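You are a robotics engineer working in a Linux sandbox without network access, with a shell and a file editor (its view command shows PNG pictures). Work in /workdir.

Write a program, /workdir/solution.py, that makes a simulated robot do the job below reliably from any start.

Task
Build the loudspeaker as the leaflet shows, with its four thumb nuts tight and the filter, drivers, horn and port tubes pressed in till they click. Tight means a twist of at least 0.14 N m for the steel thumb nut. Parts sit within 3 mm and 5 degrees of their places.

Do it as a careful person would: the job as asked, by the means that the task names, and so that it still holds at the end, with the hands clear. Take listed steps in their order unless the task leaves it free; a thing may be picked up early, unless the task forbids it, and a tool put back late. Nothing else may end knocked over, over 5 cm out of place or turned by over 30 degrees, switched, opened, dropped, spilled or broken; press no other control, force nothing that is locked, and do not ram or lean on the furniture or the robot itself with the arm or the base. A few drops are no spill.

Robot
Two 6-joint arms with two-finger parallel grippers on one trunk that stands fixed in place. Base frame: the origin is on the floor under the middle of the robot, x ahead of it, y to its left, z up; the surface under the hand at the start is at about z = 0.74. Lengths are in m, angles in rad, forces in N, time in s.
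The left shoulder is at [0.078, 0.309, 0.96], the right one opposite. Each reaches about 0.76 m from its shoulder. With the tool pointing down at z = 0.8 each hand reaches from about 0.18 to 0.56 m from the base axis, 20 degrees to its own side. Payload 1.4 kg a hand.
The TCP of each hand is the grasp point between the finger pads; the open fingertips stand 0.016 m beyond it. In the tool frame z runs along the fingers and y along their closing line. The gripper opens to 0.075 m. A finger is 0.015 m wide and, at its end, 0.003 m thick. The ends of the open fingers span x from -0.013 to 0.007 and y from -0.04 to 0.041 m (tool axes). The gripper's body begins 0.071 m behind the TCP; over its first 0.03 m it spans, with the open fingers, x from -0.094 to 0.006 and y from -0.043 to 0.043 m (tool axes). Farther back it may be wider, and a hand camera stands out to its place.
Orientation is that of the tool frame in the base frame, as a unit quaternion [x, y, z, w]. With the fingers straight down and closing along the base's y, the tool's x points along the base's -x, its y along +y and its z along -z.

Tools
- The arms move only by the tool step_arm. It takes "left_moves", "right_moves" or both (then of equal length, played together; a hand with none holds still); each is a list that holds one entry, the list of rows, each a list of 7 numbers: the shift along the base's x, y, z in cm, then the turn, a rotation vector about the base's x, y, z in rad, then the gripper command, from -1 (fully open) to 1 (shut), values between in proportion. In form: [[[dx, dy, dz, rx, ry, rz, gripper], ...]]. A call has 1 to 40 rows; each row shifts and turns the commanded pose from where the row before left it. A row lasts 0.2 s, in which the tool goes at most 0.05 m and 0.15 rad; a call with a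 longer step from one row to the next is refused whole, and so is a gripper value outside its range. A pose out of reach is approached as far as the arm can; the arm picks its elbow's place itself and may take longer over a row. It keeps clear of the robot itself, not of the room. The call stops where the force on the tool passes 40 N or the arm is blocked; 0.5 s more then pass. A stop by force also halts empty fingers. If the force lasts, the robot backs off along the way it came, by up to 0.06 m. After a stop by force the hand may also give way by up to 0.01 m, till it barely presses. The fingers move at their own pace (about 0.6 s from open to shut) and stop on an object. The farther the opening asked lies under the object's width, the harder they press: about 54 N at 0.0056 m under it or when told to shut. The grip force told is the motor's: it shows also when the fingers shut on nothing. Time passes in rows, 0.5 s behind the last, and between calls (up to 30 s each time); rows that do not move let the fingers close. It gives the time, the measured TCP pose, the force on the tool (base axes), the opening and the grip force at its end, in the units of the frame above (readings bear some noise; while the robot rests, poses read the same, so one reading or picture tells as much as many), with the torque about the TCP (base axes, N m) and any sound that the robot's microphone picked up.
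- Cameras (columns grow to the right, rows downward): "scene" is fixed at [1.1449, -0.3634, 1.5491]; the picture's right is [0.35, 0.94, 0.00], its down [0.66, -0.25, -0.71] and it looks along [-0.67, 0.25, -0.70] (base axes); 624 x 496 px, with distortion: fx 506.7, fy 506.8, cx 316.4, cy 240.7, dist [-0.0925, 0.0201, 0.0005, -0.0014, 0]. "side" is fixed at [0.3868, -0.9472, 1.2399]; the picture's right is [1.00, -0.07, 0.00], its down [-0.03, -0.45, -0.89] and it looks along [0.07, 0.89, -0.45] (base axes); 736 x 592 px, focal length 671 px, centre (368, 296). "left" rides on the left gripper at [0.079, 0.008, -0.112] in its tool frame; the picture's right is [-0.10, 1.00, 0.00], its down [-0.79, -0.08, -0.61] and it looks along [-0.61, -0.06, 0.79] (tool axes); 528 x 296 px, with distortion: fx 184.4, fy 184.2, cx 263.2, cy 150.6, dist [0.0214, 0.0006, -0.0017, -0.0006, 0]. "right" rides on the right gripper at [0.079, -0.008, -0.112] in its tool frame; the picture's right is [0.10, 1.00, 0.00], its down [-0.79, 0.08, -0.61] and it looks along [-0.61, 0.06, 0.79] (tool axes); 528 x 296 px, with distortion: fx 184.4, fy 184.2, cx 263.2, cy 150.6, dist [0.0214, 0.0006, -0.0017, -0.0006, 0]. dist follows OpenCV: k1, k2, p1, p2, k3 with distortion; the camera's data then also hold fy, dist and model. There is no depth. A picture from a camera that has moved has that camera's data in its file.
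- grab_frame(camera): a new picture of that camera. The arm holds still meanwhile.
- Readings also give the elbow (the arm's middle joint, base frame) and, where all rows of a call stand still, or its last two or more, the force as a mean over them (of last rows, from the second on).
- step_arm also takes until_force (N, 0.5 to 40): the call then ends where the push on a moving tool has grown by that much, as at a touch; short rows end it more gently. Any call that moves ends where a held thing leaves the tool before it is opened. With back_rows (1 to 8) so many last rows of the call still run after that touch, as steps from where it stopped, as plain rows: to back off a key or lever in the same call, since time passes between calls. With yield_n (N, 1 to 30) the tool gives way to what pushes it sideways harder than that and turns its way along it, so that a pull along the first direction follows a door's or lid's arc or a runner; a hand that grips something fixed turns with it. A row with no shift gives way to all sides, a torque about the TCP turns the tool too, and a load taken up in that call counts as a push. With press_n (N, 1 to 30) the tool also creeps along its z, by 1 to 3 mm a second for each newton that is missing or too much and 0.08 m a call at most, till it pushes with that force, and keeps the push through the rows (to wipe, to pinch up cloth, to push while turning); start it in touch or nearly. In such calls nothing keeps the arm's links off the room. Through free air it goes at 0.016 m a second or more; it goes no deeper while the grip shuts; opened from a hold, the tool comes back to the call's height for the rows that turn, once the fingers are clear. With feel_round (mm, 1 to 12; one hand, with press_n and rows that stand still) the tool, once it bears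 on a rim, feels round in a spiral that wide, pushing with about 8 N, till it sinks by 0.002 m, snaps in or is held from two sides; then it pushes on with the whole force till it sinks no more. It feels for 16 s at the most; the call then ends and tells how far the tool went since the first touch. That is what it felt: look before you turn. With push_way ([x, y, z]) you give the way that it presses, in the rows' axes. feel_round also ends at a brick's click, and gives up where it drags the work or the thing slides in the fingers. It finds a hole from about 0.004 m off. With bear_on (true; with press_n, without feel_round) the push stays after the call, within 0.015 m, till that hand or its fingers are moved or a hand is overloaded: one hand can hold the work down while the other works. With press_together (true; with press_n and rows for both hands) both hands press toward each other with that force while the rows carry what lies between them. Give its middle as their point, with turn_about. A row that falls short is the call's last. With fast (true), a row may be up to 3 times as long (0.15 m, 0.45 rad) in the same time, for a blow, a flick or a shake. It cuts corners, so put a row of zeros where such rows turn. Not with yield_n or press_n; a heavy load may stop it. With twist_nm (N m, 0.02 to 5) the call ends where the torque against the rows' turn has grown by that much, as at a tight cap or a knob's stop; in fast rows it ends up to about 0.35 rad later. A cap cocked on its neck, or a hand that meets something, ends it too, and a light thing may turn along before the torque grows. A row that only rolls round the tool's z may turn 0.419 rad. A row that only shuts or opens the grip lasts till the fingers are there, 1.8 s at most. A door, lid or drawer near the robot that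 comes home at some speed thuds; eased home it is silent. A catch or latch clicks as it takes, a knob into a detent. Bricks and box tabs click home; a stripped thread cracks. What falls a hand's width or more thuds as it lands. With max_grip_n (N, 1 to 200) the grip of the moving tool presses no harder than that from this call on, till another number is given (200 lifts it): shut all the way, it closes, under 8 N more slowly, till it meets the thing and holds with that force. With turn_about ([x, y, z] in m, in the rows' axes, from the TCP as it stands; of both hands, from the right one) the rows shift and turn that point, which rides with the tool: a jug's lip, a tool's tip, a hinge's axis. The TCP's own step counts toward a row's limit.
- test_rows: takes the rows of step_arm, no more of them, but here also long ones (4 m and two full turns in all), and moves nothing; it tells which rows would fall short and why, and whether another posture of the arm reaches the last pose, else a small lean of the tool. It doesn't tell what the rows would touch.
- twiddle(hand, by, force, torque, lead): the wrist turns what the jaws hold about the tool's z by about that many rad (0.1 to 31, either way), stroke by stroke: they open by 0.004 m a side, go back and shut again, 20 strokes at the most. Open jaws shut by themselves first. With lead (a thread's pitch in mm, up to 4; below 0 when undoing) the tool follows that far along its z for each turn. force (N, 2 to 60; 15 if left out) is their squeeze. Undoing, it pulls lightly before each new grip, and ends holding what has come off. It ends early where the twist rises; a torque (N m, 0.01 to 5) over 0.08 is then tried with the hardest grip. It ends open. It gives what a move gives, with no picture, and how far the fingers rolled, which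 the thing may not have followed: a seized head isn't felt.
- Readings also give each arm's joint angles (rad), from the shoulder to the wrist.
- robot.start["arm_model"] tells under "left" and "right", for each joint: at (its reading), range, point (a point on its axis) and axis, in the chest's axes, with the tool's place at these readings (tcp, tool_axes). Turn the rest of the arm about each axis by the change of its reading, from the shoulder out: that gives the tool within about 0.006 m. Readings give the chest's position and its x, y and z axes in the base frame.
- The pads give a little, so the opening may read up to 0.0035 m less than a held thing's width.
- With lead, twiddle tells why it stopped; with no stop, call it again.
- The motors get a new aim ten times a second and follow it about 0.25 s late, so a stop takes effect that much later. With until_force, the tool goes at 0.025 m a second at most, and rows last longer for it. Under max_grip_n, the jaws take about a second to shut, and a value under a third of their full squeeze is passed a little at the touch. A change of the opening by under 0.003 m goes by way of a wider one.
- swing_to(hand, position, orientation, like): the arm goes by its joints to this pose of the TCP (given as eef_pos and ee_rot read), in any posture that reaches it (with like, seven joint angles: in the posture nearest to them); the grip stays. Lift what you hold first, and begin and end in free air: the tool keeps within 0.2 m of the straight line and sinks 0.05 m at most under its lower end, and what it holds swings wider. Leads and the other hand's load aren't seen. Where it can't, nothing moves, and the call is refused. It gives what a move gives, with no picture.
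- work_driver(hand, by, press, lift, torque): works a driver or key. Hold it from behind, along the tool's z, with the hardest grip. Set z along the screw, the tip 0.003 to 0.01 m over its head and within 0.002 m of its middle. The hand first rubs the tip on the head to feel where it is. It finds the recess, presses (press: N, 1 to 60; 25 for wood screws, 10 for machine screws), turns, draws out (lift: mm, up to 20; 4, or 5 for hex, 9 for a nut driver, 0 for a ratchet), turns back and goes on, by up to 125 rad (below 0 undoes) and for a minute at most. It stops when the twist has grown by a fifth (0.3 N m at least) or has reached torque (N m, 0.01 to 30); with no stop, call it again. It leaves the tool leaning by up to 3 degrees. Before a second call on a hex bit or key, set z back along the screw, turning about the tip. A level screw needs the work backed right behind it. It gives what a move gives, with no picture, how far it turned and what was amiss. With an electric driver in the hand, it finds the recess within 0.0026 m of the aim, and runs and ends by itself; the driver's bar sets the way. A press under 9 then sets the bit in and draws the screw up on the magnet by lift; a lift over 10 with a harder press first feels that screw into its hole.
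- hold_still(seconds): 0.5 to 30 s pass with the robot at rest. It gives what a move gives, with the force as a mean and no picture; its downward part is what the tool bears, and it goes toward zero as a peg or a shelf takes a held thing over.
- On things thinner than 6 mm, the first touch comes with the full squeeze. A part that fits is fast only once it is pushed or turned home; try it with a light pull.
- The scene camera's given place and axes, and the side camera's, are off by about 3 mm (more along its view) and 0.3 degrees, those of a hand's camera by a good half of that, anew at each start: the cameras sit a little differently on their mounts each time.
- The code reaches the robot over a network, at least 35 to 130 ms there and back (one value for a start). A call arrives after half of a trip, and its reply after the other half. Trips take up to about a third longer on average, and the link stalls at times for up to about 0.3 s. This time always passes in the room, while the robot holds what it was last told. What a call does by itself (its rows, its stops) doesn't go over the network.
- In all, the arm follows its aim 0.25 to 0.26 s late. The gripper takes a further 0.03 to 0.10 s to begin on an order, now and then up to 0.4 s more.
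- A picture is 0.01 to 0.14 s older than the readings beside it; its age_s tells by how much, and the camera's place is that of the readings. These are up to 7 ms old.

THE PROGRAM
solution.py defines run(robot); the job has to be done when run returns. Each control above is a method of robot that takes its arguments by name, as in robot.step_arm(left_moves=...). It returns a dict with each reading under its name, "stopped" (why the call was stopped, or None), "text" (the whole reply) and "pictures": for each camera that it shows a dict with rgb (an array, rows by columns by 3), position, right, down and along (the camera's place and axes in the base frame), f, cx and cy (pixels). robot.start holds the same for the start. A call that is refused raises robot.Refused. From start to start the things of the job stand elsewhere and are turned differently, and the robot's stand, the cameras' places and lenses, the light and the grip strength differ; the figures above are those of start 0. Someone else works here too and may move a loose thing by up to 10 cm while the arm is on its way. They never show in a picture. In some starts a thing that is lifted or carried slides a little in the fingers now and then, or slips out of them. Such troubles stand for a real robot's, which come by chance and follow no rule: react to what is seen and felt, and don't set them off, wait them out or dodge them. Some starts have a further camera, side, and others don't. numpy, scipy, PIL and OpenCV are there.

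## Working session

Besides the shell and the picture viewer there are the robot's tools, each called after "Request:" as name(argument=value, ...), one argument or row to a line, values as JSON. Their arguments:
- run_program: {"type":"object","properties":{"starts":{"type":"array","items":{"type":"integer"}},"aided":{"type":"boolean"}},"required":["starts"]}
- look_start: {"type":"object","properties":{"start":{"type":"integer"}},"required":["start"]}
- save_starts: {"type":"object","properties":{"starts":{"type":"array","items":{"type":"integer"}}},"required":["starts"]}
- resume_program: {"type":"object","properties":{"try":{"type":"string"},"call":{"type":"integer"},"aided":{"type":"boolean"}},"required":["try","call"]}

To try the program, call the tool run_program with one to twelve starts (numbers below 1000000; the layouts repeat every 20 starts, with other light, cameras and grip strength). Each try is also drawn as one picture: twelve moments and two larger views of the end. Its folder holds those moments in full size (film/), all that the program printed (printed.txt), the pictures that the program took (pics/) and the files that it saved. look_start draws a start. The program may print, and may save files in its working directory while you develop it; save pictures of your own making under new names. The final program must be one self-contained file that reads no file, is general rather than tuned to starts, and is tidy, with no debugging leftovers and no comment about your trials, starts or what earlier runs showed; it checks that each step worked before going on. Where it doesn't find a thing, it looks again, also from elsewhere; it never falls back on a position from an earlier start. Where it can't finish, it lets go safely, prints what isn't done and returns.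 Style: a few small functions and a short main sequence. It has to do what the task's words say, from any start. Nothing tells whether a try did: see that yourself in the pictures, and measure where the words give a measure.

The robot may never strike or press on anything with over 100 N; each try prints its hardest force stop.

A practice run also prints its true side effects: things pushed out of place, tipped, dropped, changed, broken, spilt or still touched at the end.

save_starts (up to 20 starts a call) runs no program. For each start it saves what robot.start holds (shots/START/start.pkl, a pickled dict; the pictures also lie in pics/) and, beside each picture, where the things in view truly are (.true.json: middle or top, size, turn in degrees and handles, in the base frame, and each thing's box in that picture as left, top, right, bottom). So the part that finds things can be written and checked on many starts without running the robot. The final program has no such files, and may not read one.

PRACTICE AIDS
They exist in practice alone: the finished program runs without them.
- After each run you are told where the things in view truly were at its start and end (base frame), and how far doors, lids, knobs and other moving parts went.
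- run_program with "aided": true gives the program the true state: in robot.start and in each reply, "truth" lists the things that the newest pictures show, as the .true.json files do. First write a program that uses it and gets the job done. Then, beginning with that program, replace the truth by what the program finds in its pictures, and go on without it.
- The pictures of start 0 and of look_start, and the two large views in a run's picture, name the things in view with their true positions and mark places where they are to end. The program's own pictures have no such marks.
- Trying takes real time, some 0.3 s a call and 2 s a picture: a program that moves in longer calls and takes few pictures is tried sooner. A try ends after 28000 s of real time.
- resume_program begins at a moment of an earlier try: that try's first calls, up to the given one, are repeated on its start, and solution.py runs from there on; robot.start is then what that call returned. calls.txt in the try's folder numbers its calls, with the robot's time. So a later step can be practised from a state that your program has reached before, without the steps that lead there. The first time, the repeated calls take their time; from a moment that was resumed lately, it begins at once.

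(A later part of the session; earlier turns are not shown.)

```bash
cd /workdir && cat src/a_geometry.py src/b_shapes.py src/c_vision.py
```

```text
"""Builds the loudspeaker of the leaflet.

The hand cameras match the edges of known shapes. Each picture refines both the places of the parts
and a model of the arm's own errors. Parts are set in by sight and touch, and each step is checked.
"""
from collections import namedtuple
from copy import copy
from dataclasses import dataclass
from functools import cached_property
from itertools import islice, product

import cv2
import numpy as np
from scipy.linalg import block_diag
from scipy.spatial.transform import Rotation

MM, DEG = 0.001, np.pi / 180
CORNERS = [(1, 1), (-1, 1), (-1, -1), (1, -1)]


class Trouble(Exception):
    """A step did not work."""


# ---------------------------------------------------------------- poses (4 x 4) and twists (shift, turn)

def turn(vector):
    return cv2.Rodrigues(np.array(vector, float))[0]


def frame(position=(0, 0, 0), rotation=np.eye(3)):
    pose = np.eye(4)
    pose[:3, :3], pose[:3, 3] = rotation, position
    return pose


def flat(x, y, z, yaw=0.0):
    return frame((x, y, z), turn((0, 0, yaw)))


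def inverse(pose):
    return frame(-pose[:3, :3].T @ pose[:3, 3], pose[:3, :3].T)


def apply(pose, points):
    return np.asarray(points) @ pose[:3, :3].T + pose[:3, 3]


def nudged(pose, twist):
    return frame(pose[:3, 3] + twist[:3], turn(twist[3:]) @ pose[:3, :3])


def raised(pose, height):
    return frame((0, 0, height)) @ pose


def twist_to(pose, goal):
    return np.r_[goal[:3, 3] - pose[:3, 3], Rotation.from_matrix(goal[:3, :3] @ pose[:3, :3].T).as_rotvec()]


def yaw_of(pose):
    return np.arctan2(pose[1, 0], pose[0, 0])


def size(vector):
    return float(np.linalg.norm(vector))


def least_squares(matrix, vector):
    return np.linalg.solve(matrix.T @ matrix + 1e-6 * np.eye(6), matrix.T @ vector)


def spread(across, up, tilt, yaw):
    """Standard deviations of a twist, from mm and degrees."""
    return np.array([across * MM, across * MM, up * MM, tilt * DEG, tilt * DEG, yaw * DEG])
# ---------------------------------------------------------------- shapes

EDGE, DARK_LINE = 0, 1
PAD_HALF = 25.2, 50.05


class Shape:
    """Edges to look for and solids that hide them; given in mm from the middle of the foot, kept in m."""

    def __init__(self, step=3.0):
        self.step, self.marks = step, np.zeros((0, 8))
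        self.boxes, self.drums, self.limbs, self.fitted = [], [], [], []

    def add(self, points, tangents, kind, weight):
        n = len(points)
        self.marks = np.vstack([self.marks, np.c_[points * MM, tangents * self.step * MM, [kind] * n, [weight] * n]])

    def line(self, a, b, kind=EDGE, weight=1.0):
        a, b = np.array(a, float), np.array(b, float)
        n = max(int(size(b - a) / self.step + 0.37) - 1, 1)
        self.add(a + np.outer(np.arange(1, n + 1) / (n + 1), b - a), np.tile((b - a) / size(b - a), (n, 1)), kind, weight)

    def path(self, corners, **how):
        for a, b in zip(corners, corners[1:]):
            self.line(a, b, **how)

    def rect(self, x, y, z, at=(0, 0), **how):
        self.path([(at[0] + i * x, at[1] + j * y, z) for i, j in CORNERS + CORNERS[:1]], **how)

    def uprights(self, x, y, z0, z1, **how):
        for i, j in CORNERS:
            self.line((i * x, j * y, z0), (i * x, j * y, z1), **how)

    def ring(self, centre, radius, n, axes=(0, 1), weight=1.0):
        angle = np.arange(n)[:, None] * 2 * np.pi / n
        u, v = np.eye(3)[list(axes)]
        self.add(centre + radius * (np.cos(angle) * u + np.sin(angle) * v), np.cos(angle) * v - np.sin(angle) * u, EDGE, weight)

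    def box(self, a, b):
        self.boxes.append(((np.minimum(a, b) + 0.3) * MM, (np.maximum(a, b) - 0.3) * MM))

    def drum(self, radius, z0, z1, at=(0, 0), limbs=0, weight=1.0):
        self.drums.append(np.array([*at, radius - 0.3, z0 + 0.3, z1 - 0.3]) * MM)
        self.limbs += [[at[0] * MM, at[1] * MM, z * MM, radius * MM, weight] for z in np.linspace(z0, z1, limbs + 2)[1:-1]]

    def outline(self, eye):
        """The marks as seen from eye, with the sides of the drums and the parts fitted to this one."""
        marks = [self.marks]
        if self.limbs:
            limbs = np.array(self.limbs * 2)
            to_eye = eye[:2] - limbs[:, :2]
            half = np.arccos(np.minimum(limbs[:, 3] / np.linalg.norm(to_eye, axis=1), 1))
            angle = np.arctan2(to_eye[:, 1], to_eye[:, 0]) + half * np.repeat([1, -1], len(self.limbs))
            xy = limbs[:, :2] + limbs[:, 3:4] * np.c_[np.cos(angle), np.sin(angle)]
            marks.append(np.c_[xy, limbs[:, 2], [[0, 0, self.step * MM, EDGE]] * len(xy), limbs[:, 4]])
        for shape, pose in self.fitted:
            own = shape.outline(apply(inverse(pose), eye))
            marks.append(np.c_[apply(pose, own[:, :3]), own[:, 3:6] @ pose[:3, :3].T, own[:, 6:]])
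        return np.vstack(marks)

    def hides(self, pose, eye, points):
        eye, points = apply(inverse(pose), eye), apply(inverse(pose), points)
        way = points - eye + 1e-12
        hidden = np.zeros(len(points), bool)
        for low, high in self.boxes:
            a, b = (low - eye) / way, (high - eye) / way
            hidden |= np.minimum(a, b).max(1).clip(0) < np.minimum(np.maximum(a, b).min(1), 1)
        for x, y, radius, z0, z1 in self.drums:
            off, level = eye[:2] - (x, y), (way[:, :2] ** 2).sum(1)
            middle = -(way[:, :2] @ off) / level
            half = np.sqrt(np.maximum(middle ** 2 - (off @ off - radius ** 2) / level, 0))
            a, b = (z0 - eye[2]) / way[:, 2], (z1 - eye[2]) / way[:, 2]
            hidden |= np.maximum(middle - half, np.minimum(a, b)).clip(0) < np.minimum(middle + half, np.maximum(a, b)).clip(None, 1)
        for shape, place in self.fitted:
            hidden |= shape.hides(place, eye, points)
        return hidden

    def distance(self, pose, points):
        """How far each point is from the solids; below zero inside."""
        points = apply(inverse(pose), points)
        outside = [np.maximum(low - points, points - high) for low, high in self.boxes]
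        outside += [np.c_[np.hypot(points[:, 0] - x, points[:, 1] - y) - radius, np.maximum(z0 - points[:, 2], points[:, 2] - z1)]
                    for x, y, radius, z0, z1 in self.drums]
        return np.min([np.ones(len(points))] + [np.linalg.norm(d.clip(0), axis=1) + d.max(1).clip(None, 0) for d in outside]
                      + [shape.distance(place, points) for shape, place in self.fitted], axis=0)


def cabinet_shape():
    s, top = Shape(4), 77.5
    s.rect(65, 200, top)
    s.rect(65, 200, 0, weight=0.3)
    s.uprights(65, 200, 0, top, weight=0.5)
    s.path([(-65, -65, 36.2), (-65, 65, 36.2), (-65, 65, 52.7), (-65, -65, 52.7), (-65, -65, 36.2)])
    s.rect(52.4, 187.4, 12.2, weight=0.3)
    s.rect(31.5, 19.85, 14.1, kind=DARK_LINE, weight=2)
    s.box((-65, -200, 0), (65, 200, 12.2))
    for k in (1, -1):
        s.line((k * 52.4, -171.8, top), (k * 52.4, 171.8, top))
        s.line((-36.7, k * 187.4, top), (36.7, k * 187.4, top))
        s.box((k * 52.4, -200, 0), (k * 65, 200, top))
        s.box((-65, k * 187.4, 0), (65, k * 200, top))
    for i, j in CORNERS:
        post = [(i * 52.4, j * 171.8), (i * 36.7, j * 171.8), (i * 36.7, j * 187.4)]
        s.path([(*xy, top) for xy in post])
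        for xy in post:
            s.line((*xy, 12.2), (*xy, top), weight=0.5)
        s.box((*post[0], 0), (*post[2], top))
        s.drum(2.55, top, 95, (i * 46.2, j * 181), limbs=4, weight=0.5)
        for y in (24.2, 29.1, 34.8, 39.7):
            s.line((i * 46, j * y, 12.2), (i * 46, j * y, 58), weight=0.3)
    return s


def baffle_shape():
    s = Shape(4)
    s.rect(65, 200, 9)
    s.rect(65, 200, 0)
    s.box((-65, -200, 0), (65, 200, 9))
    s.rect(20.2, 20.2, 9, at=(16, 0))
    for i, j in CORNERS:
        s.ring((i * 46, j * 181, 9), 3.3, 8)
    for j in (1, -1):
        s.ring((16, j * 63, 9), 22.7, 32)
        s.ring((16, j * 125, 9), 22.7, 32)
        s.ring((-36, j * 94, 9), 12.1, 20)
    return s


def tray_shape(x, y, outward):
    """A tray, and the room beyond it, where other things stand."""
    s = Shape(5)
    s.rect(x, y, 8)
    for gap, height in ((27, 50), (45, 100)):
        s.box((-300, outward * (y + gap), 0), (300, outward * 400, height))
    return s


def block_shape(x, y, z):
    s = Shape()
    s.rect(x, y, z)
    s.rect(x, y, 0)
    s.uprights(x, y, 0, z)
    s.box((-x, -y, 0), (x, y, z))
    return s


def brace_shape():
    s = block_shape(3, 52.5, 63.4)
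    for i, j in CORNERS:
        s.ring((3 * i, 25 * j, 31.3), 11, 20, axes=(1, 2))
    return s


def pad_shape():
    s, (x, y), z, bevel = Shape(), PAD_HALF, 19.75, 3.8
    for level in (0, z):
        s.rect(x - bevel, y - bevel, level)
    for k in (1, -1):
        for level in (bevel, z - bevel):
            s.line((k * x, bevel - y, level), (k * x, y - bevel, level))
            s.line((bevel - x, k * y, level), (x - bevel, k * y, level))
    for inset in bevel * (1 - np.eye(3)):
        s.box(inset - (x, y, 0), (x, y, z) - inset)
    return s


def nut_shape():
    s = Shape()
    s.ring((0, 0, 12.55), 10.75, 24)
    s.ring((0, 0, 12.55), 2.7, 8)
    s.ring((0, 0, 0), 10.75, 24, weight=0.5)
    s.drum(10.75, 0, 12.55, limbs=3)
    return s


def driver_shape():
    s = Shape()
    s.ring((0, 0, 44.25), 26.95, 48)
    s.ring((0, 0, 44.25), 22.1, 48)
    s.ring((0, 0, 35.85), 26.95, 48)
    s.ring((0, 0, 0), 18.3, 32, weight=0.5)
    s.drum(26.95, 35.85, 44.25, limbs=2)
    s.drum(18.3, 0, 15, limbs=4)
    s.drum(19, 15, 35.85)
    return s


def horn_shape():
    s = Shape()
    s.rect(25, 25, 44)
    s.rect(25, 25, 35.6)
    s.uprights(25, 25, 35.6, 44)
    s.box((-25, -25, 35.6), (25, 25, 44))
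    s.drum(15, 0, 35.6)
    return s


def port_shape():
    s = Shape()
    s.ring((0, 0, 43.25), 16.1, 32)
    s.ring((0, 0, 43.25), 11.5, 24, weight=0.3)
    s.ring((0, 0, 35.4), 16.1, 32)
    s.ring((0, 0, 0), 11.55, 24)
    s.drum(16.1, 35.4, 43.25, limbs=2)
    s.drum(11.55, 0, 35.4, limbs=10)
    return s


SHAPES = {'baffle': baffle_shape(), 'filter': block_shape(29.9, 17.75, 24.95),
          'brace': brace_shape(), 'pad': pad_shape(), 'nut': nut_shape(),
          'driver': driver_shape(), 'horn': horn_shape(), 'port': port_shape(),
          'right tray': tray_shape(145.5, 92.6, -1), 'left tray': tray_shape(136, 90.8, 1)}

# The two fingers as their camera sees them: x, y outward from the pad, z in the tool's frame, in mm.
FINGERS = {-1: [(-45.4, 2.3, -30.1), (-7.5, 0.3, 13.2), (4, 1.2, 17.3), (7, 2.4, 11.8), (8, 6.6, -15.6), (7.2, 22.7, -51.9), (5.1, 24.3, -68.6)],
           1: [(-44.6, 1.4, -30.8), (-7.1, -0.2, 13.9), (3.4, 0.8, 17.2), (6.6, 1.5, 12.8), (7.7, 5.5, -15), (7.9, 22.7, -56.3), (4.7, 25.7, -61.5)]}


def hand_balls(opening):
    """Balls that fill the hand and the room that it needs around it: x, y, z and radius in the tool's frame, in m."""
    def chain(*balls):
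        return np.vstack([np.linspace(a, b, int(size(np.subtract(a, b)) / 7) + 2) for a, b in zip(balls, balls[1:])])

    finger = chain((-93, 22, -54, 3), (-70, 16, -45, 3), (-45, 10, -30, 2), (-7.5, 3, 13, 0), (4.5, 3, 16, 0), (7, 3, 11, 0),
                   (7, 6, -15, 1), (7, 22, -52, 2), (7, 23, -70, 3), (-93, 22, -70, 3)) + (0, opening / 2 / MM, 0, 0)
    body = chain((0, 37, -77, 8), (0, -37, -77, 8), (-88, -37, -77, 8), (-88, 37, -77, 8))
    camera = np.vstack([chain((0, 0, -125, 16), (70, 0, -125, 16)), [(87, -8, -122, 22), (87, 8, -122, 22)]])
    return np.vstack([finger, finger * (1, -1, 1, 1), body, camera]) * MM
# ---------------------------------------------------------------- matching shapes to pictures

CELL = 0.0025   # of the grid on which things are sought


class View:
    """A picture with its lens and the camera's pose."""

    def __init__(self, picture):
        self.image = picture['rgb'].astype(np.float32)
        self.focal = np.array([picture['f'], picture.get('fy', picture['f'])])
        self.centre = np.array([picture['cx'], picture['cy']]) - 0.4
        self.dist = np.array(picture.get('dist', np.zeros(5)), float)
        axes = np.array([picture['right'], picture['down'], picture['along']]).T
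        self.pose = frame(picture['position'], Rotation.from_matrix(axes).as_matrix())
        self.clear = np.zeros(self.image.shape[:2], np.uint8)
        self.clear[3:-3, 3:-3] = 1
        self.match, self.good = {}, False

    def project(self, points, pose=None):
        local = apply(inverse(self.pose if pose is None else pose), points)
        x, y = ((local[..., i] / np.maximum(local[..., 2], 1e-3)).clip(-2, 2) for i in (0, 1))
        k1, k2, p1, p2, _ = self.dist
        r = x * x + y * y
        gain = 1 + k1 * r + k2 * r * r
        bent = [x * gain + 2 * p1 * x * y + p2 * (r + 2 * x * x), y * gain + p1 * (r + 2 * y * y) + 2 * p2 * x * y]
        return np.where(local[..., 2:] > 0.01, np.stack(bent, -1) * self.focal + self.centre, -9)

    def index(self, pixels):
        height, width = self.clear.shape
        return (pixels[..., 1] + 0.5).clip(0, height - 1).astype(int), (pixels[..., 0] + 0.5).clip(0, width - 1).astype(int)

    def is_clear(self, pixels):
        return self.clear[self.index(pixels)] > 0

    def cover(self, pixels):
        corners = pixels.round().astype(np.int32)
        cv2.fillPoly(self.clear, [corners], 0)
        cv2.polylines(self.clear, [corners], True, 0, 4)

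    def sample(self, pixels):
        return cv2.remap(self.image, pixels.astype(np.float32), None, cv2.INTER_CUBIC, borderMode=cv2.BORDER_REPLICATE)

    @cached_property
    def edges(self):
        """For eight directions, how much each pixel looks like an edge across that way."""
        image = cv2.GaussianBlur(self.image, (0, 0), 0.7)
        gx, gy = (cv2.Sobel(image, cv2.CV_32F, i, 1 - i) / 8 for i in (1, 0))
        level = (image.mean(2) + 40) ** 2
        xx, xy, yy = ((a * b).sum(2) / level for a, b in ((gx, gx), (gx, gy), (gy, gy)))
        angle, power = np.arctan2(2 * xy, xx - yy) / 2, xx + yy
        power = power / (power + 0.04 ** 2 + cv2.GaussianBlur(power, (0, 0), 2)) * self.clear
        maps = [cv2.GaussianBlur(power * np.cos(angle - np.float32(k * np.pi / 8)) ** 8, (0, 0), 1.4) for k in range(8)]
        return np.array([m - cv2.blur(m, (21, 21)) for m in maps]) * self.clear


class Thing:
    def __init__(self, name, pose, shape=None):
        self.name, self.pose, self.shape = name, pose, shape or SHAPES[name]
        self.fast, self.turns, self.likeness, self.worth = False, 0, 0, 0

    def shift(self, twist):
        self.pose = nudged(self.pose, twist)


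class Marks:
    """The marks of some things that a view can see; the others only hide."""

    def __init__(self, view, things, others=()):
        eye = view.pose[:3, 3]
        marks = [t.shape.outline(apply(inverse(t.pose), eye)) for t in things]
        owner = np.repeat(np.arange(len(things)), [len(m) for m in marks])
        points = np.vstack([apply(t.pose, m[:, :3]) for t, m in zip(things, marks)])
        tangents = np.vstack([m[:, 3:6] @ t.pose[:3, :3].T for t, m in zip(things, marks)])
        pixels = view.project(points)
        seen = np.flatnonzero(view.is_clear(pixels))
        for thing in [*things, *others]:
            seen = seen[~thing.shape.hides(thing.pose, eye, points[seen])]
        marks = np.vstack(marks)[seen]
        self.owner, self.local, self.kind = owner[seen], marks[:, :3], marks[:, 6]
        self.points, self.pixels = points[seen], pixels[seen]
        along = view.project(self.points + tangents[seen]) - self.pixels
        length = np.linalg.norm(along, axis=1) + 1e-9
        self.along = along / length[:, None]
        self.normal = self.along[:, ::-1] * (1, -1)
        self.weight = marks[:, 7] * np.minimum(length / 3, 1)
        self.trust = np.zeros(len(seen))

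    def search(self, view, reach):
        """The three strongest edges across each mark: their offsets in pixels and how clear they are."""
        steps = np.arange(-reach - 2.5, reach + 2.51, 0.5)
        across = self.pixels[:, None] + steps[:, None] * self.normal[:, None]
        colour = sum(view.sample(across + k * self.along[:, None]) for k in (-1, 0, 1)) / 3
        grey = colour.mean(2)
        edge = np.linalg.norm(colour[:, 5:-3] - colour[:, 3:-5], axis=2)
        line = (np.minimum(grey[:, 8:], grey[:, :-8]) * 0.2 + (grey[:, 8:] + grey[:, :-8]) * 0.4 - grey[:, 4:-4]).clip(0)
        strength = np.where(self.kind[:, None] == EDGE, edge, line) / (grey[:, 4:-4] + 40)
        left, mid, right = strength[:, :-2], strength[:, 1:-1], strength[:, 2:]
        peak = mid * ((mid > left) & (mid >= right) & view.is_clear(across[:, 5:-5]))
        offset = steps[5:-5] + (0.25 * (right - left) / np.maximum(2 * mid - left - right, 1e-6)).clip(-1, 1)
        best = np.argsort(-peak, axis=1)[:, :3]
        peak = np.take_along_axis(peak, best, 1)
        return np.take_along_axis(offset, best, 1), peak ** 2 / (peak ** 2 + 0.08 ** 2) * (peak / (peak[:, :1] + 1e-6)) ** 0.5

    def match(self, owner=None):
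        """The share of the marks that lie on an edge, and how many there are."""
        weight = self.weight if owner is None else self.weight * (self.owner == owner)
        return float(weight @ self.trust / (weight.sum() + 1e-9)), float(weight.sum())


def fit(view, things, doubt, reaches=(6, 2.5), others=(), prior=None):
    """Moves the camera and the things till their marks lie on the picture's edges.

    doubt is the covariance of their twists about the prior poses. The marks come back with the new one."""
    bodies = [view, *things]
    prior, stiff = prior or [b.pose for b in bodies], np.linalg.inv(doubt)
    for reach in reaches:
        marks = Marks(view, things, others)
        marks.doubt = doubt
        if not len(marks.owner):
            break
        offsets, clarity = marks.search(view, reach)
        rows = np.arange(len(marks.owner))[:, None]
        for sigma in np.geomspace(reach * 0.6, max(reach * 0.15, 0.45), 6):
            poses = np.array([t.pose for t in things])[marks.owner]
            arms = np.einsum('nij,nj->ni', poses[:, :3, :3], marks.local)
            points = arms + poses[:, :3, 3]
            errors = offsets - ((view.project(points) - marks.pixels) * marks.normal).sum(1)[:, None]
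            odds = clarity * np.exp(-0.5 * (errors / sigma) ** 2)
            marks.trust = odds.sum(1) / (odds.sum(1) + 0.1)
            error = (odds * errors).sum(1) / (odds.sum(1) + 1e-9)
            local = apply(inverse(view.pose), points)
            n = marks.normal * view.focal / local[:, 2:]
            pull = np.c_[n, -(n * local[:, :2]).sum(1) / local[:, 2]] @ view.pose[:3, :3].T
            slope = np.zeros((len(points), len(stiff)))
            slope[:, :6] = -np.c_[pull, np.cross(points - view.pose[:3, 3], pull)]
            slope[rows, 6 + 6 * marks.owner[:, None] + np.arange(6)] = np.c_[pull, np.cross(arms, pull)]
            weight = marks.trust * marks.weight / (sigma + 0.4) ** 2
            info = slope.T * weight @ slope + stiff
            home = np.concatenate([twist_to(b.pose, p) for b, p in zip(bodies, prior)])
            step = np.linalg.solve(info, slope.T @ (weight * error) + stiff @ home)
            for body, twist in zip(bodies, step.reshape(-1, 6)):
                body.pose = nudged(body.pose, twist)
        marks.doubt = np.linalg.inv(info)
    marks.moved = np.concatenate([twist_to(p, b.pose) for b, p in zip(bodies, prior)])
    return marks


def direction(vectors):
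    """Which of eight directions, the sign aside."""
    return (np.arctan2(vectors[..., 1], vectors[..., 0]) * 8 / np.pi).round().astype(int) % 8


def best_step(view, marks, pixels_after, ranges):
    """Of a grid of steps in three directions, the one that lays the marks best on the picture's edges."""
    pick = slice(None, None, len(marks.owner) // 300 + 1)
    flow = np.array([(pixels_after(step) - marks.pixels)[pick] for step in np.eye(3) * 0.005], np.float32) / 0.005
    grid = np.stack(np.meshgrid(*ranges), -1).reshape(-1, 3).astype(np.float32)
    pixels = marks.pixels[pick].astype(np.float32) + np.tensordot(grid, flow, 1)
    return grid[(view.edges[(direction(marks.normal[pick]), *view.index(pixels))] @ marks.weight[pick]).argmax()].astype(float)


def best_aim(view, things, span, pivot):
    """The camera's pose, turned about the pivot by up to span, at which the things' edges match best."""
    def turned(step):
        return frame(pivot) @ frame(rotation=turn(view.pose[:3, :3] @ step)) @ frame(-pivot) @ view.pose

    marks, fine = Marks(view, things), np.arange(-span, span, 0.008)
    return turned(best_step(view, marks, lambda step: view.project(marks.points, turned(step)), (fine, fine, fine[::2])))


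def best_stand(view, things):
    """The camera's pose, shifted level by up to 3 cm, at which the things' edges match best."""
    marks, shifts = Marks(view, things), np.arange(-30, 31, 1.5) * MM
    return frame(best_step(view, marks, lambda step: view.project(marks.points - step), (shifts, shifts, [0]))) @ view.pose


def best_place(view, thing, others):
    """The pose close by at which a thing's edges match best."""
    def slid(step):
        return thing.pose @ flat(step[0], step[1], 0, step[2])

    marks, shifts = Marks(view, [thing], others), np.arange(-16, 17) * MM
    return slid(best_step(view, marks, lambda step: view.project(apply(slid(step), marks.local)), (shifts, shifts, np.arange(-6, 7, 2) * DEG)))


def plane_maps(views, cells):
    """For eight directions, how much each cell of a plane looks like an edge that way in the views."""
    total, count = np.zeros((8, *cells.shape[:2]), np.float32), 0.4
    for view in views:
        pixels = view.project(cells).astype(np.float32)
        dx, dy = np.gradient(pixels, axis=(0, 1))
        weight = view.is_clear(pixels) * np.abs(dx[..., 0] * dy[..., 1] - dx[..., 1] * dy[..., 0]).clip(0, 3)
        for k in range(8):
            along = dx * np.float32(np.cos(k * np.pi / 8)) + dy * np.float32(np.sin(k * np.pi / 8))
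            total[k] += weight * view.edges[((direction(along) + 4) % 8, *view.index(pixels))]
        count = count + weight
    return total / count


def candidates(views, shape, folds, ground, half):
    """The poses on a rectangle of ground, the best first, at which the views show the outline of a shape's top."""
    top = shape.marks[(shape.marks[:, 2] > shape.marks[:, 2].max() - 0.005) & (shape.marks[:, 5] == 0)]
    top = top[::len(top) // 90 + 1]
    height, radius = top[:, 2].mean(), np.linalg.norm(top[:, :2], axis=1).max()
    border, (rows, columns) = int(radius / CELL) + 2, (2 * np.array(half) / CELL).astype(int)
    i, j = np.mgrid[-border:rows + border, -border:columns + border]
    maps = plane_maps(views, apply(ground, np.dstack([(i - rows / 2) * CELL, (j - columns / 2) * CELL, 0 * i + height])))
    best, best_yaw = np.zeros((rows, columns), np.float32), np.zeros((rows, columns))
    for yaw in np.arange(-np.pi / folds, np.pi / folds, 1.5 * CELL / radius):
        spin, score = turn((0, 0, yaw)).T, np.zeros_like(best)
        for (i, j, _), way in zip((top[:, :3] @ spin / CELL).round().astype(int) + border, direction(top[:, 3:6] @ spin)):
            score += maps[way, i:i + rows, j:j + columns]
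        best_yaw[score > best] = yaw
        best = np.maximum(best, score)
    peaks = np.argwhere((best == cv2.dilate(best, np.ones((7, 7)))) & (best > 0))
    return [(best[i, j] / len(top), ground @ flat((i - rows / 2) * CELL, (j - columns / 2) * CELL, 0, best_yaw[i, j]))
            for i, j in sorted(peaks, key=lambda cell: -best[tuple(cell)])]


def likeness(views, thing, others):
    """Slides a thing over its ground till it fits the views that show it best; how well it then matches them."""
    doubt = np.diag(np.r_[spread(0.7, 0.7, 0.15, 0.15), spread(3, 0.05, 0.02, 3)] ** 2)
    views = sorted(views, key=lambda view: Marks(view, [thing], others).weight.sum())[-3:]
    matches, weights = np.array([fit(copy(view), [thing], doubt, (3.5, 2), others).match() for view in views]).T
    return matches @ weights / (weights.sum() + 5)


class Belief:
    """The joint covariance of the arms' errors and the things' poses; a Kalman filter."""

    def __init__(self):
        self.cov, self.slots = np.zeros((0, 0)), {}

    def reset(self, member, deviations):
        if member not in self.slots:
            self.slots[member] = len(self.cov) + np.arange(len(deviations))
            self.cov = block_diag(self.cov, np.diag(deviations))
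        self.fade(self.slots[member], 0, deviations)

    def fade(self, slots, keep, deviations):
        self.cov[slots] *= keep
        self.cov[:, slots] *= keep
        self.cov[slots, slots] += deviations ** 2

    def loosen(self, member, deviations):
        self.fade(self.slots[member], 1, deviations)

    def link(self, arm, camera_link, things):
        """How the twists of a camera and of some things follow from the whole state."""
        link = np.zeros((6 + 6 * len(things), len(self.cov)))
        link[:6, self.slots[arm]] = camera_link
        for i, thing in enumerate(things, 1):
            if thing in self.slots:
                link[6 * i + np.arange(6), self.slots[thing]] = 1
        return link

    def learn(self, cov, link, doubt, marks):
        gain = np.linalg.solve(doubt, link @ cov).T
        cov = cov - gain @ (doubt - marks.doubt) @ gain.T
        self.cov = (cov + cov.T) / 2
        step = gain @ marks.moved
        for member, slots in self.slots.items():
            member.shift(step[slots])
```

```bash
cd /workdir && cat src/d_arm.py src/e_bench.py
```

```text
# ---------------------------------------------------------------- the arms

JOINTS = [0, 1, 3, 4, 5, 6]
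LASH = np.array([1.5, 0.7, 0, 0.5, 1.5, 0.5]) * 0.001   # how far each link trails its motor
PLAY = np.array([3, 6.5, 2, 3.5, 4, 4]) * 0.001 + LASH  # how far it trails the command
WANDER = np.array([2, 2, 2, 3, 3, 3]) * 0.001         # backlash that changes from posture to posture
STIFFNESS = np.array([80, 80, 80, 10, 10, 10.0])      # N m per rad
ZERO, DRIFT, SAG, MOUNT, FOOT = slice(0, 6), slice(6, 12), slice(12, 16), slice(16, 22), slice(22, 28)
OPEN, CLEAR = 0.075, 0.86                            # the widest opening; the height above all that stands about
DOWN = np.diag([-1.0, 1, -1])
WRIST, LONGEST = (-0.044, 0, -0.24), 0.55            # the wrist in the tool's frame, and how far it can get from the foot
BENT, CRUISE = 0.62, 0.75                            # the least bend of the elbow at work and on the way
TIP = np.array([0.0045, 0, 0.0155])                  # between the lowest corners of the pads


def grip_pose(tip, yaw, lean, roll=0.0):
    """The tool's pose with its tip there, leaning toward the direction yaw and rolled to the right of it."""
    rotation = turn((0, 0, yaw)) @ turn((-roll, 0, 0)) @ turn((0, -lean, 0)) @ DOWN
    return frame(np.array(tip) - rotation @ TIP, rotation)


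class Arm:
    """One arm, moved by true poses: its readings are corrected by the errors that its camera has shown."""

    def __init__(self, robot, side, belief):
        self.robot, self.side, self.belief, self.outward = robot, side, belief, 1 if side == 'left' else -1
        model, chest = robot.start['arm_model'][side], np.array(robot.start['chest position'])
        self.at, self.limits = np.array(model['at'])[JOINTS], np.array(model['range'])[JOINTS]
        self.pivots, axes = np.array(model['point'])[JOINTS] + chest, np.array(model['axis'])[JOINTS]
        self.axes = axes / np.linalg.norm(axes, axis=1, keepdims=True)
        self.rest = frame(chest + model['tcp'], Rotation.from_matrix(np.array(model['tool_axes']).T).as_matrix())
        self.errors = np.zeros(28)
        self.errors[SAG] = 0.03, 0.01, 0.043, 0.082
        belief.reset(self, np.r_[0.02, 0.02, 0.02, 0.03, 0.04, 0.05, WANDER, [0.015] * 4, spread(2, 2, 0.25, 0.25), spread(5, 3, 0.8, 0.1)])
        self.joints, self.slack, self.strain, self.opening, self.held = self.at, np.zeros(6), np.zeros(6), OPEN, None
        self.hold, self.grasped, self.usual_match, self.clicked = np.eye(4), np.eye(4), 0.72, False
        self.read(robot.start)
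        self.aim = self.joints
        self.mount = inverse(self.chain(self.joints)[0]) @ View(robot.start['pictures'][side]).pose

    def shift(self, step):
        self.errors += step

    def chain(self, joints):
        """The tool's pose and the joints' pivots and axes."""
        pose, pivots, axes = np.eye(4), [], []
        for pivot, axis, angle in zip(self.pivots, self.axes, joints - self.at):
            pivots.append(apply(pose, pivot))
            axes.append(pose[:3, :3] @ axis)
            rotation = turn(axis * angle)
            pose = pose @ frame(pivot - rotation @ pivot, rotation)
        return pose @ self.rest, np.array(pivots), np.array(axes)

    def jacobian(self, joints, point=(0, 0, 0)):
        pose, pivots, axes = self.chain(joints)
        return pose, np.vstack([np.cross(axes, apply(pose, point) - pivots).T, axes.T])

    def leverage(self, joints):
        """The lever that the hand's weight has on the joints that sag."""
        return -self.jacobian(joints, (-0.04, 0, -0.13))[1][2, 1:5]

    def bend(self, joints):
        return self.errors[ZERO] + self.errors[DRIFT] + np.r_[0, self.errors[SAG] * self.leverage(joints), 0]

    @property
    def foot(self):
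        return nudged(frame(self.pivots[0]), self.errors[FOOT]) @ frame(-self.pivots[0])

    def pose_at(self, joints):
        return self.foot @ self.chain(joints + self.bend(joints))[0]

    @property
    def pose(self):
        return self.pose_at(self.joints)

    @property
    def camera(self):
        """The camera's pose in the tool's frame."""
        return nudged(self.mount, self.errors[MOUNT])

    def approach(self, pose, seed=None, elbow=BENT):
        """The joint readings for a true pose, drawn in till the elbow stays bent; and how far it was drawn in."""
        goal = inverse(self.foot) @ pose
        joints = np.array([self.bearing(pose[:3, 3]), 0.8, 1, 1, 1.57, 0]) if seed is None else seed + self.bend(seed)
        for _ in range(20):
            now, jacobian = self.jacobian(joints)
            error, short = twist_to(now, goal), 0
            step = least_squares(jacobian, error)
            if joints[2] + step[2] < elbow:
                error -= jacobian[:, 2] * (elbow - joints[2])
                jacobian[:, 2] = np.cos(joints[0]), np.sin(joints[0]), 0, 0, 0, 0
                step = least_squares(jacobian, error)
                short, step[2] = step[2], elbow - joints[2]
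            joints = joints + step * 0.4 / max(np.abs(step).max(), 0.4)
            if np.abs(step).max() < 0.002:
                return joints - self.bend(joints), short
        return joints - self.bend(joints), np.inf

    def solve(self, pose, seed=None):
        """The joint readings at which the tool truly has this pose, or None."""
        if size(apply(pose, WRIST) - self.pivots[0] - (0, 0, 0.04)) > LONGEST:
            return None
        joints, short = self.approach(pose, seed)
        return joints if not short and self.margin(joints) > 0 else None

    def margin(self, joints):
        """How far the joints are from their stops, and the elbow from being too straight."""
        elbow = joints[2] + self.bend(joints)[2]
        return min((joints - self.limits[:, 0]).min() - 0.03, (self.limits[:, 1] - joints).min() - 0.03, (elbow - BENT + 0.01) / 5)

    def ease(self, poses):
        """The least margin over some poses; below zero if one is out of reach."""
        least, joints = np.inf, None
        for pose in poses:
            joints = self.solve(pose, joints)
            if joints is None:
                return -1
            least = min(least, self.margin(joints))
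        return least

    def bearing(self, point):
        way = np.asarray(point)[:2] - self.pivots[0, :2]
        return np.arctan2(way[1], way[0])

    def read(self, reply):
        def reading(name):
            return np.array(reply[f'{self.side}_{name}'])

        joints = reading('joint angles')[JOINTS]
        pose, jacobian = self.jacobian(joints)
        told = frame(reading('eef_pos'), Rotation.from_quat(reading('ee_rot')).as_matrix())
        weight = np.repeat([1 / 0.0004 ** 2, 1 / 0.0013 ** 2], 3)
        joints = joints + np.linalg.solve(jacobian.T * weight @ jacobian + np.eye(6) / 0.0008 ** 2, jacobian.T * weight @ twist_to(pose, told))
        joints = joints - LASH * self.slack / PLAY
        keep = np.exp(-size(joints - self.joints) / 0.5 - 0.03)
        self.errors[DRIFT] *= keep
        self.belief.fade(self.belief.slots[self][DRIFT], keep, WANDER * np.sqrt(1 - keep ** 2))
        self.joints, self.width, self.force, self.moment = joints, float(reading('gripper_width')), reading('contact_force'), reading('moment')

    def strain_for(self, joints, point, force, torque=(0, 0, 0)):
        """How far beyond its joints the arm is to be commanded to push so at a point of the tool's frame."""
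        return self.jacobian(joints + self.bend(joints), point)[1].T @ np.r_[force, torque] / STIFFNESS

    def rows(self, path, strains):
        """Rows for step_arm that lead through these joint angles, allowing for the joints' friction."""
        rows, told = [], self.aim + self.slack + self.strain
        pose = self.chain(told)[0]
        for joints, strain in zip(path, np.broadcast_to(strains, (len(path), 6))):
            self.slack = (self.slack + 4 * (joints + strain - self.aim - self.strain)).clip(-PLAY, PLAY)
            self.aim, self.strain, goal = joints, strain, joints + self.slack + strain
            twist = twist_to(pose, self.chain(goal)[0])
            count = int(max(size(twist[:3]) / 0.046, size(twist[3:]) / 0.14, abs(goal[2] - told[2]) / 0.11)) + 1
            for told in np.linspace(told, goal, count + 1)[1:]:
                twist, pose = twist_to(pose, self.chain(told)[0]), self.chain(told)[0]
                parts = int(max(size(twist[:3]) / 0.0499, size(twist[3:]) / 0.1499)) + 1
                rows += [[*(twist[:3] * 100 / parts), *(twist[3:] / parts), 1 - 2 * self.opening / OPEN]] * parts
        return [[float(value) for value in row] for row in rows]

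    def play(self, path, strains=0, free=True, **options):
        """Runs through joint angles, and tells why it was stopped. In free air, what it falls short by is made up for."""
        rows = self.rows(path, strains)
        for start in range(0, len(rows), 40):
            reply = self.robot.step_arm(**{f'{self.side}_moves': [rows[start:start + 40]]}, **options)
            self.read(reply)
            self.clicked |= any(sound in str(reply.get('heard')) for sound in ('snap', 'click'))
            if reply['stopped'] or 'out of reach' in reply['text']:
                self.aim, self.slack, self.strain = self.joints, np.zeros(6), np.zeros(6)
                return reply['stopped'] or 'out of reach'
        if free:
            miss = size(twist_to(self.pose, self.pose_at(self.aim))[:3])
            self.aim = self.aim + 0.7 * (self.joints - self.aim) * 0.012 / max(miss, 0.012)

    def path(self, poses, elbows=BENT):
        path = [self.aim]
        for pose, elbow in zip(poses, np.broadcast_to(elbows, len(poses))):
            path.append(self.approach(pose, path[-1], elbow)[0].clip(*self.limits.T))
        return path[1:]

    def follow(self, poses, elbows=BENT, **options):
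        """Leads the tool through poses in free air, and lets it come to rest."""
        path = self.path(poses, elbows)
        for _ in range(2):
            stop = self.play(path + path[-1:], **options)
            self.check_grip()
            if not stop:
                return
            path = path[np.argmin([size(joints - self.joints) for joints in path]):]
        raise Trouble(f'the {self.side} arm could not go on: {stop}')

    def move(self, goal, step=0.012, **options):
        """Goes straight to a pose."""
        begin = self.pose_at(self.aim)
        twist = twist_to(begin, self.within_reach(goal))
        count = int(max(size(twist[:3]), size(twist[3:]) / 5) / step) + 1
        self.follow([nudged(begin, twist * i / count) for i in range(1, count + 1)], **options)

    def within_reach(self, pose, elbow=BENT):
        return self.pose_at(self.approach(pose, None, elbow)[0])

    def stance(self, pose):
        """A pose as bearing, distance, height, and the hand's yaw off that bearing, roll and lean."""
        yaw, roll, lean = Rotation.from_matrix(pose[:3, :3] @ DOWN).as_euler('ZXY')
        tip = apply(pose, TIP)
        bearing = self.bearing(tip)
        return np.array([bearing, size(tip[:2] - self.pivots[0, :2]), tip[2], (yaw - bearing + np.pi) % (2 * np.pi) - np.pi, -roll, -lean])

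    def travel(self, goal):
        """Goes up till the hand and its load clear everything, round the arm's foot, and down to a pose."""
        begin = self.pose_at(self.aim)
        height = CLEAR + max(goal[2, 3] - (goal @ self.hold)[2, 3] if self.held else 0, 0.016)

        def upward(pose):
            rises = np.r_[np.arange(0, height - pose[2, 3] - 0.004, 0.016), max(height - pose[2, 3], 0)]
            return [(raised(pose, up), min(BENT + 4 * up, CRUISE)) for up in rises]

        up, down, across = upward(begin), upward(goal)[::-1], []
        first, last = (self.stance(self.within_reach(pose, CRUISE)) for pose, _ in (up[-1], down[0]))
        count = int(np.abs((last - first) / (0.07, 0.04, 0.04, 0.12, 0.1, 0.1)).max()) + 2
        for bearing, radius, level, yaw, roll, lean in np.linspace(first, last, count)[1:-1]:
            tip = self.pivots[0] * (1, 1, 0) + (radius * np.cos(bearing), radius * np.sin(bearing), level)
            across.append((grip_pose(tip, bearing + yaw, lean, roll), CRUISE))
        self.follow(*zip(*up[1:], *across, *down))

    def settle(self, goal, tolerance=0.0015, tries=2):
        for _ in range(tries):
            if size(twist_to(self.pose, self.within_reach(goal))[:3] / tolerance) > 1:
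                self.move(goal)

    def lift(self, height, step=0.012):
        pose = self.pose_at(self.aim)
        self.follow([raised(pose, up) for up in [*np.arange(step, height, step), height]])

    def push(self, poses, forces, point, **options):
        """Leads the tool through poses while a point of its frame pushes down with these forces."""
        path = self.path(poses, BENT - 0.03)
        strains = [self.strain_for(joints, point, (0, 0, -force)) for joints, force in zip(path, np.broadcast_to(forces, len(poses)))]
        return self.play(path, strains, free=False, **options)

    def grip(self, opening, squeeze=200):
        self.opening = opening
        for _ in range(3):
            if not self.play([self.aim], free=False, max_grip_n=squeeze) and self.width > opening - 0.003:
                return

    @property
    def holds(self):
        """Whether the opening fits the part that the hand has taken. A brace that is still askew seems thicker."""
        return bool(self.held) and -4.5 < self.width / MM - KINDS[self.held.name].width < (7 if self.held.name == 'brace' else 3)

    def check_grip(self):
        if self.held and not self.holds:
            raise Trouble(f'the {self.held.name} is not in the fingers')

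    def finger_outlines(self):
        return [np.array([(x, -self.outward * k * (y + self.width / 2 / MM), z) for x, y, z in points]) for k, points in FINGERS.items()]

    def snap(self):
        """A picture from the hand's camera, with the hand itself masked."""
        view = View(self.robot.grab_frame(camera=self.side)['pictures'][self.side])
        view.pose = self.pose @ self.camera
        for outline in self.finger_outlines():
            inner = outline[0] * (0, 1, 0)
            view.cover(view.project(np.vstack([outline, inner + (7, 0, -70), inner + (-70, 0, -60)]) * MM, self.camera))
            view.cover(view.project(np.vstack([outline[2:], inner + (7, 0, -70), outline[1] * (0, 1, 1) + (7, 0, 0)]) * MM, self.camera))
        view.clear[203:, 100:430] = 0
        return view

    def camera_link(self):
        """How the camera's twist follows from the arm's errors."""
        pose, jacobian = self.jacobian(self.joints + self.bend(self.joints), self.camera[:3, 3])
        foot = np.eye(6)
        foot[:3, 3:] = np.cross(np.eye(3), apply(pose, self.camera[:3, 3]) - self.pivots[0]).T
        return np.c_[jacobian, jacobian, jacobian[:, 1:5] * self.leverage(self.joints), np.kron(np.eye(2), pose[:3, :3]), foot]

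    def find_fingers(self, view):
        """Learns from the fingers' edges how the camera sits on the hand."""
        shape, kept = Shape(2), (view.pose, view.clear)
        for outline in self.finger_outlines():
            shape.path(list(outline))
        view.pose, view.clear = self.camera, np.ones_like(view.clear)
        link = self.belief.link(self, np.eye(28)[MOUNT], [None])
        doubt = link @ self.belief.cov @ link.T + np.diag(np.r_[spread(0.1, 0.1, 0.01, 0.01), spread(0.6, 0.6, 0.15, 0.15)] ** 2)
        marks = fit(view, [Thing('fingers', np.eye(4), shape)], doubt, (7, 4, 2.5))
        if marks.match()[0] > 0.5:
            self.belief.learn(self.belief.cov, link, doubt, marks)
        view.pose, view.clear = self.pose @ self.camera, kept[1]
# ---------------------------------------------------------------- what lies on the bench

TABLE, TRAY, BATTENS = 0.74, 0.008, 0.024           # the table's height; that of a tray and of the baffle's rest over it
WORKTOP = flat(0.525, -0.06, TABLE), (0.275, 0.56)  # the middle of the table within reach, and half its size
TRAY_HALF = 0.145, 0.092
ROUGH, STANDING, LOOSE = spread(5, 0.2, 0.05, 0.6), spread(2, 0.2, 0.05, 2), spread(2, 1.5, 1.5, 2)
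Sight = namedtuple('Sight', 'share count marks camera unsure cov link doubt')


class Bench:
    """The two arms and the things that stand about."""

    def __init__(self, robot):
        self.robot, self.belief, self.things = robot, Belief(), []
        self.arms = self.left, self.right = [Arm(robot, side, self.belief) for side in ('left', 'right')]
        self.cabinet, self.stand = Thing('cabinet', WORKTOP[0], cabinet_shape()), None

    def put(self, thing, deviations):
        if thing not in self.things:
            self.things.append(thing)
        self.belief.reset(thing, deviations)

    def forget(self, thing):
        self.things = [other for other in self.things if other is not thing]

    def named(self, name):
        return [thing for thing in self.things if thing.name == name]

    def nearest_arm(self, pose):
        return min(self.arms, key=lambda arm: size(pose[:2, 3] - arm.pivots[0, :2]))

    def park(self, arm):
        if size(arm.pose[:2, 3] - (0.3, 0.42 * arm.outward)) > 0.05:
            arm.travel(grip_pose((0.3, 0.42 * arm.outward, 0.92), 0.46 * arm.outward, 0))

    def use(self, arm):
        """Gets the other arm out of this one's way."""
        self.park(self.right if arm is self.left else self.left)

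    def room(self, pose, opening, without=None):
        """How much room the hand has to spare at a pose."""
        balls = hand_balls(opening)
        points = apply(pose, balls[:, :3])
        gaps = [t.shape.distance(t.pose, points) for t in self.things if t is not without and size(t.pose[:3, 3] - pose[:3, 3]) < 0.4]
        return (np.min(gaps + [points[:, 2] - TABLE], axis=0) - balls[:, 3]).min()

    def middle_ground(self):
        """What is uppermost between the arms: the baffle while it lies on its tray, then that tray."""
        return next((raised(baffle.pose, 0.009) for baffle in self.named('baffle')), self.stand)

    def grounds(self):
        """The flat places that a part may stand on, each with half its size."""
        closed = any(shape is SHAPES['baffle'] for shape, _ in self.cabinet.shape.fitted)
        return [WORKTOP, (self.middle_ground(), (0.07, 0.2)), (raised(self.cabinet.pose, 0.087 if closed else 0.012), (0.065, 0.2)),
                *[(raised(thing.pose, TRAY), TRAY_HALF) for thing in self.things if 'tray' in thing.name]]

    def level_at(self, pose):
        return max([TABLE] + [ground[2, 3] for ground, half in self.grounds() if (abs(inverse(ground) @ pose)[:2, 3] < half).all()])

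    def resting_places(self, part):
        """Free places that both arms reach."""
        places = [self.middle_ground() @ flat(0, y, 0) for y in (0.08, 0.02, 0.13, -0.04)]
        return [p for p in places if all(size(t.pose[:2, 3] - p[:2, 3]) > 0.07 for t in self.things if t.name in KINDS and t.name != 'baffle' and t is not part)]

    def blockers(self, arm, but=()):
        """What may hide things from the arm's camera."""
        return [t for t in self.things if t not in but] + ([Thing(arm.held.name, arm.pose @ arm.hold)] if arm.held else [])

    def compare(self, arm, view, things, backlash=0):
        """Fits the camera and the things to a picture. If they match poorly, the joints are allowed more backlash."""
        cov, drift = self.belief.cov.copy(), self.belief.slots[arm][DRIFT]
        cov[drift, drift] += (backlash * WANDER) ** 2
        link, prior = self.belief.link(arm, arm.camera_link(), things), [arm.pose @ arm.camera] + [t.pose for t in things]
        noise = np.r_[spread(0.3, 0.3, 0.06, 0.06), np.tile(spread(0.25, 0.25, 0.08, 0.08), len(things))]
        doubt = link @ cov @ link.T + np.diag(noise ** 2)
        unsure, view.pose = np.sqrt(np.diag(doubt)[3:6].max()), prior[0]
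        others, copies = self.blockers(arm, things), [copy(t) for t in things]
        if unsure > 0.01:
            view.pose = best_aim(view, things, min(3 * unsure, 0.13), apply(arm.pose, (0, 0, -0.2)))
            fit(view, copies, doubt, (7, 4), others, prior)
            view.pose = best_stand(view, copies)
        marks = fit(view, copies, doubt, (7, 4, 2.5) if unsure > 0.007 else (5, 2.5), others, prior)
        sight = Sight(*marks.match(), marks, view.pose, unsure, cov, link, doubt)
        if not backlash and sight.share < 0.82 * arm.usual_match and sight.count > 150:
            wider = self.compare(arm, view, things, 3)
            sight = wider if wider.share > sight.share + 0.08 else sight
        view.pose = sight.camera
        return sight

    def follow_stray(self, arm, view, thing):
        """Seeks a thing close by where it is believed to be; tells whether it is better seen elsewhere."""
        others = self.blockers(arm, [thing])
        here, there = copy(thing), Thing(thing.name, best_place(view, thing, others), thing.shape)
        old, new = (likeness([view], t, others) for t in (here, there))
        if new < max(old + 0.03, 0.7 * arm.usual_match) or size(there.pose[:3, 3] - here.pose[:3, 3]) < 0.0015:
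            return False
        thing.pose = there.pose
        self.put(thing, STANDING)
        return True

    def look(self, arm, view=None, focus=None):
        """Takes a picture and corrects the arm's errors and the things' poses by it."""
        view = view or arm.snap()
        seen = np.bincount(Marks(view, self.things).owner, minlength=len(self.things))
        things = [thing for thing, count in zip(self.things, seen) if count > 3]
        if not things:
            return view
        sight = self.compare(arm, view, things)
        doubtful = [t for i, t in enumerate(things) if t.name != 'cabinet' and sight.marks.match(i)[1] > 12
                    and (t is focus or sight.marks.match(i)[0] < 0.6 * arm.usual_match)]
        if sight.unsure < 0.01 and any([self.follow_stray(arm, view, thing) for thing in doubtful]):
            sight = self.compare(arm, view, things)
        view.match, view.marks = {t: sight.marks.match(i) for i, t in enumerate(things)}, sight.marks
        view.good = sight.share > (0.72 if sight.unsure < 0.02 else 0.85) * arm.usual_match
        if view.good:
            self.belief.learn(sight.cov, sight.link, sight.doubt, sight.marks)
        if view.good and sight.count > 400:
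            arm.usual_match += (0.5 if sight.share > arm.usual_match else 0.05) * (sight.share - arm.usual_match)
        view.pose = arm.pose @ arm.camera
        return view

    def sight(self, arm, thing):
        """Looks at a thing, more than once if need be. Unless hidden, it and the cabinet have to be where they were."""
        for _ in range(3):
            view = self.look(arm, focus=thing)
            shown = [t for t, (_, count) in view.match.items() if (count > 60 if t is self.cabinet else t is thing)]
            amiss = [t for t in shown if view.match[t][0] < 0.6 * arm.usual_match]
            if not amiss and (view.good or not shown):
                return view
            self.belief.loosen(thing, STANDING)
            arm.lift(0.006)
        lost = (amiss or shown)[0]
        self.forget(lost)
        raise Trouble(f'the {lost.name} is not where it was')

    def look_at_held(self, arm, view):
        """Finds how the part sits in the fingers. Between the pads it can only slide and swivel."""
        view_pose, view.pose = view.pose, arm.camera
        others = [Thing(t.name, inverse(arm.pose) @ t.pose, t.shape) for t in self.things]
        swivel = np.r_[np.cross((0, 1, 0), arm.hold[:3, 3] - TIP), 0, 1, 0]
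        sag = np.r_[arm.pose[2, :3], 0, 0, 0]
        best = None
        for slide, turned in ((1.2, 1.2), (5, 7)):
            ways = np.vstack([np.diag(spread(0.5, 0.5, 0.5, 0.5)), sag * slide * MM, swivel * turned * DEG, np.eye(6)[0] * slide * MM / 3])
            part = Thing(arm.held.name, arm.hold)
            marks = fit(view, [part], block_diag(np.eye(6) * 1e-10, ways.T @ ways), (slide + 4, 4, 2.5), others, [arm.camera, arm.grasped])
            if best is None or marks.match()[0] > best[0].match()[0] + 0.08:
                best = marks, part.pose, slide
        marks, pose, slide = best
        view.pose, view.held_marks = view_pose, marks
        if marks.match()[0] > 0.65 * arm.usual_match and marks.match()[1] > 10:
            arm.hold = pose
            if slide > 2:
                arm.grasped = pose
        return marks.match()[0]
```

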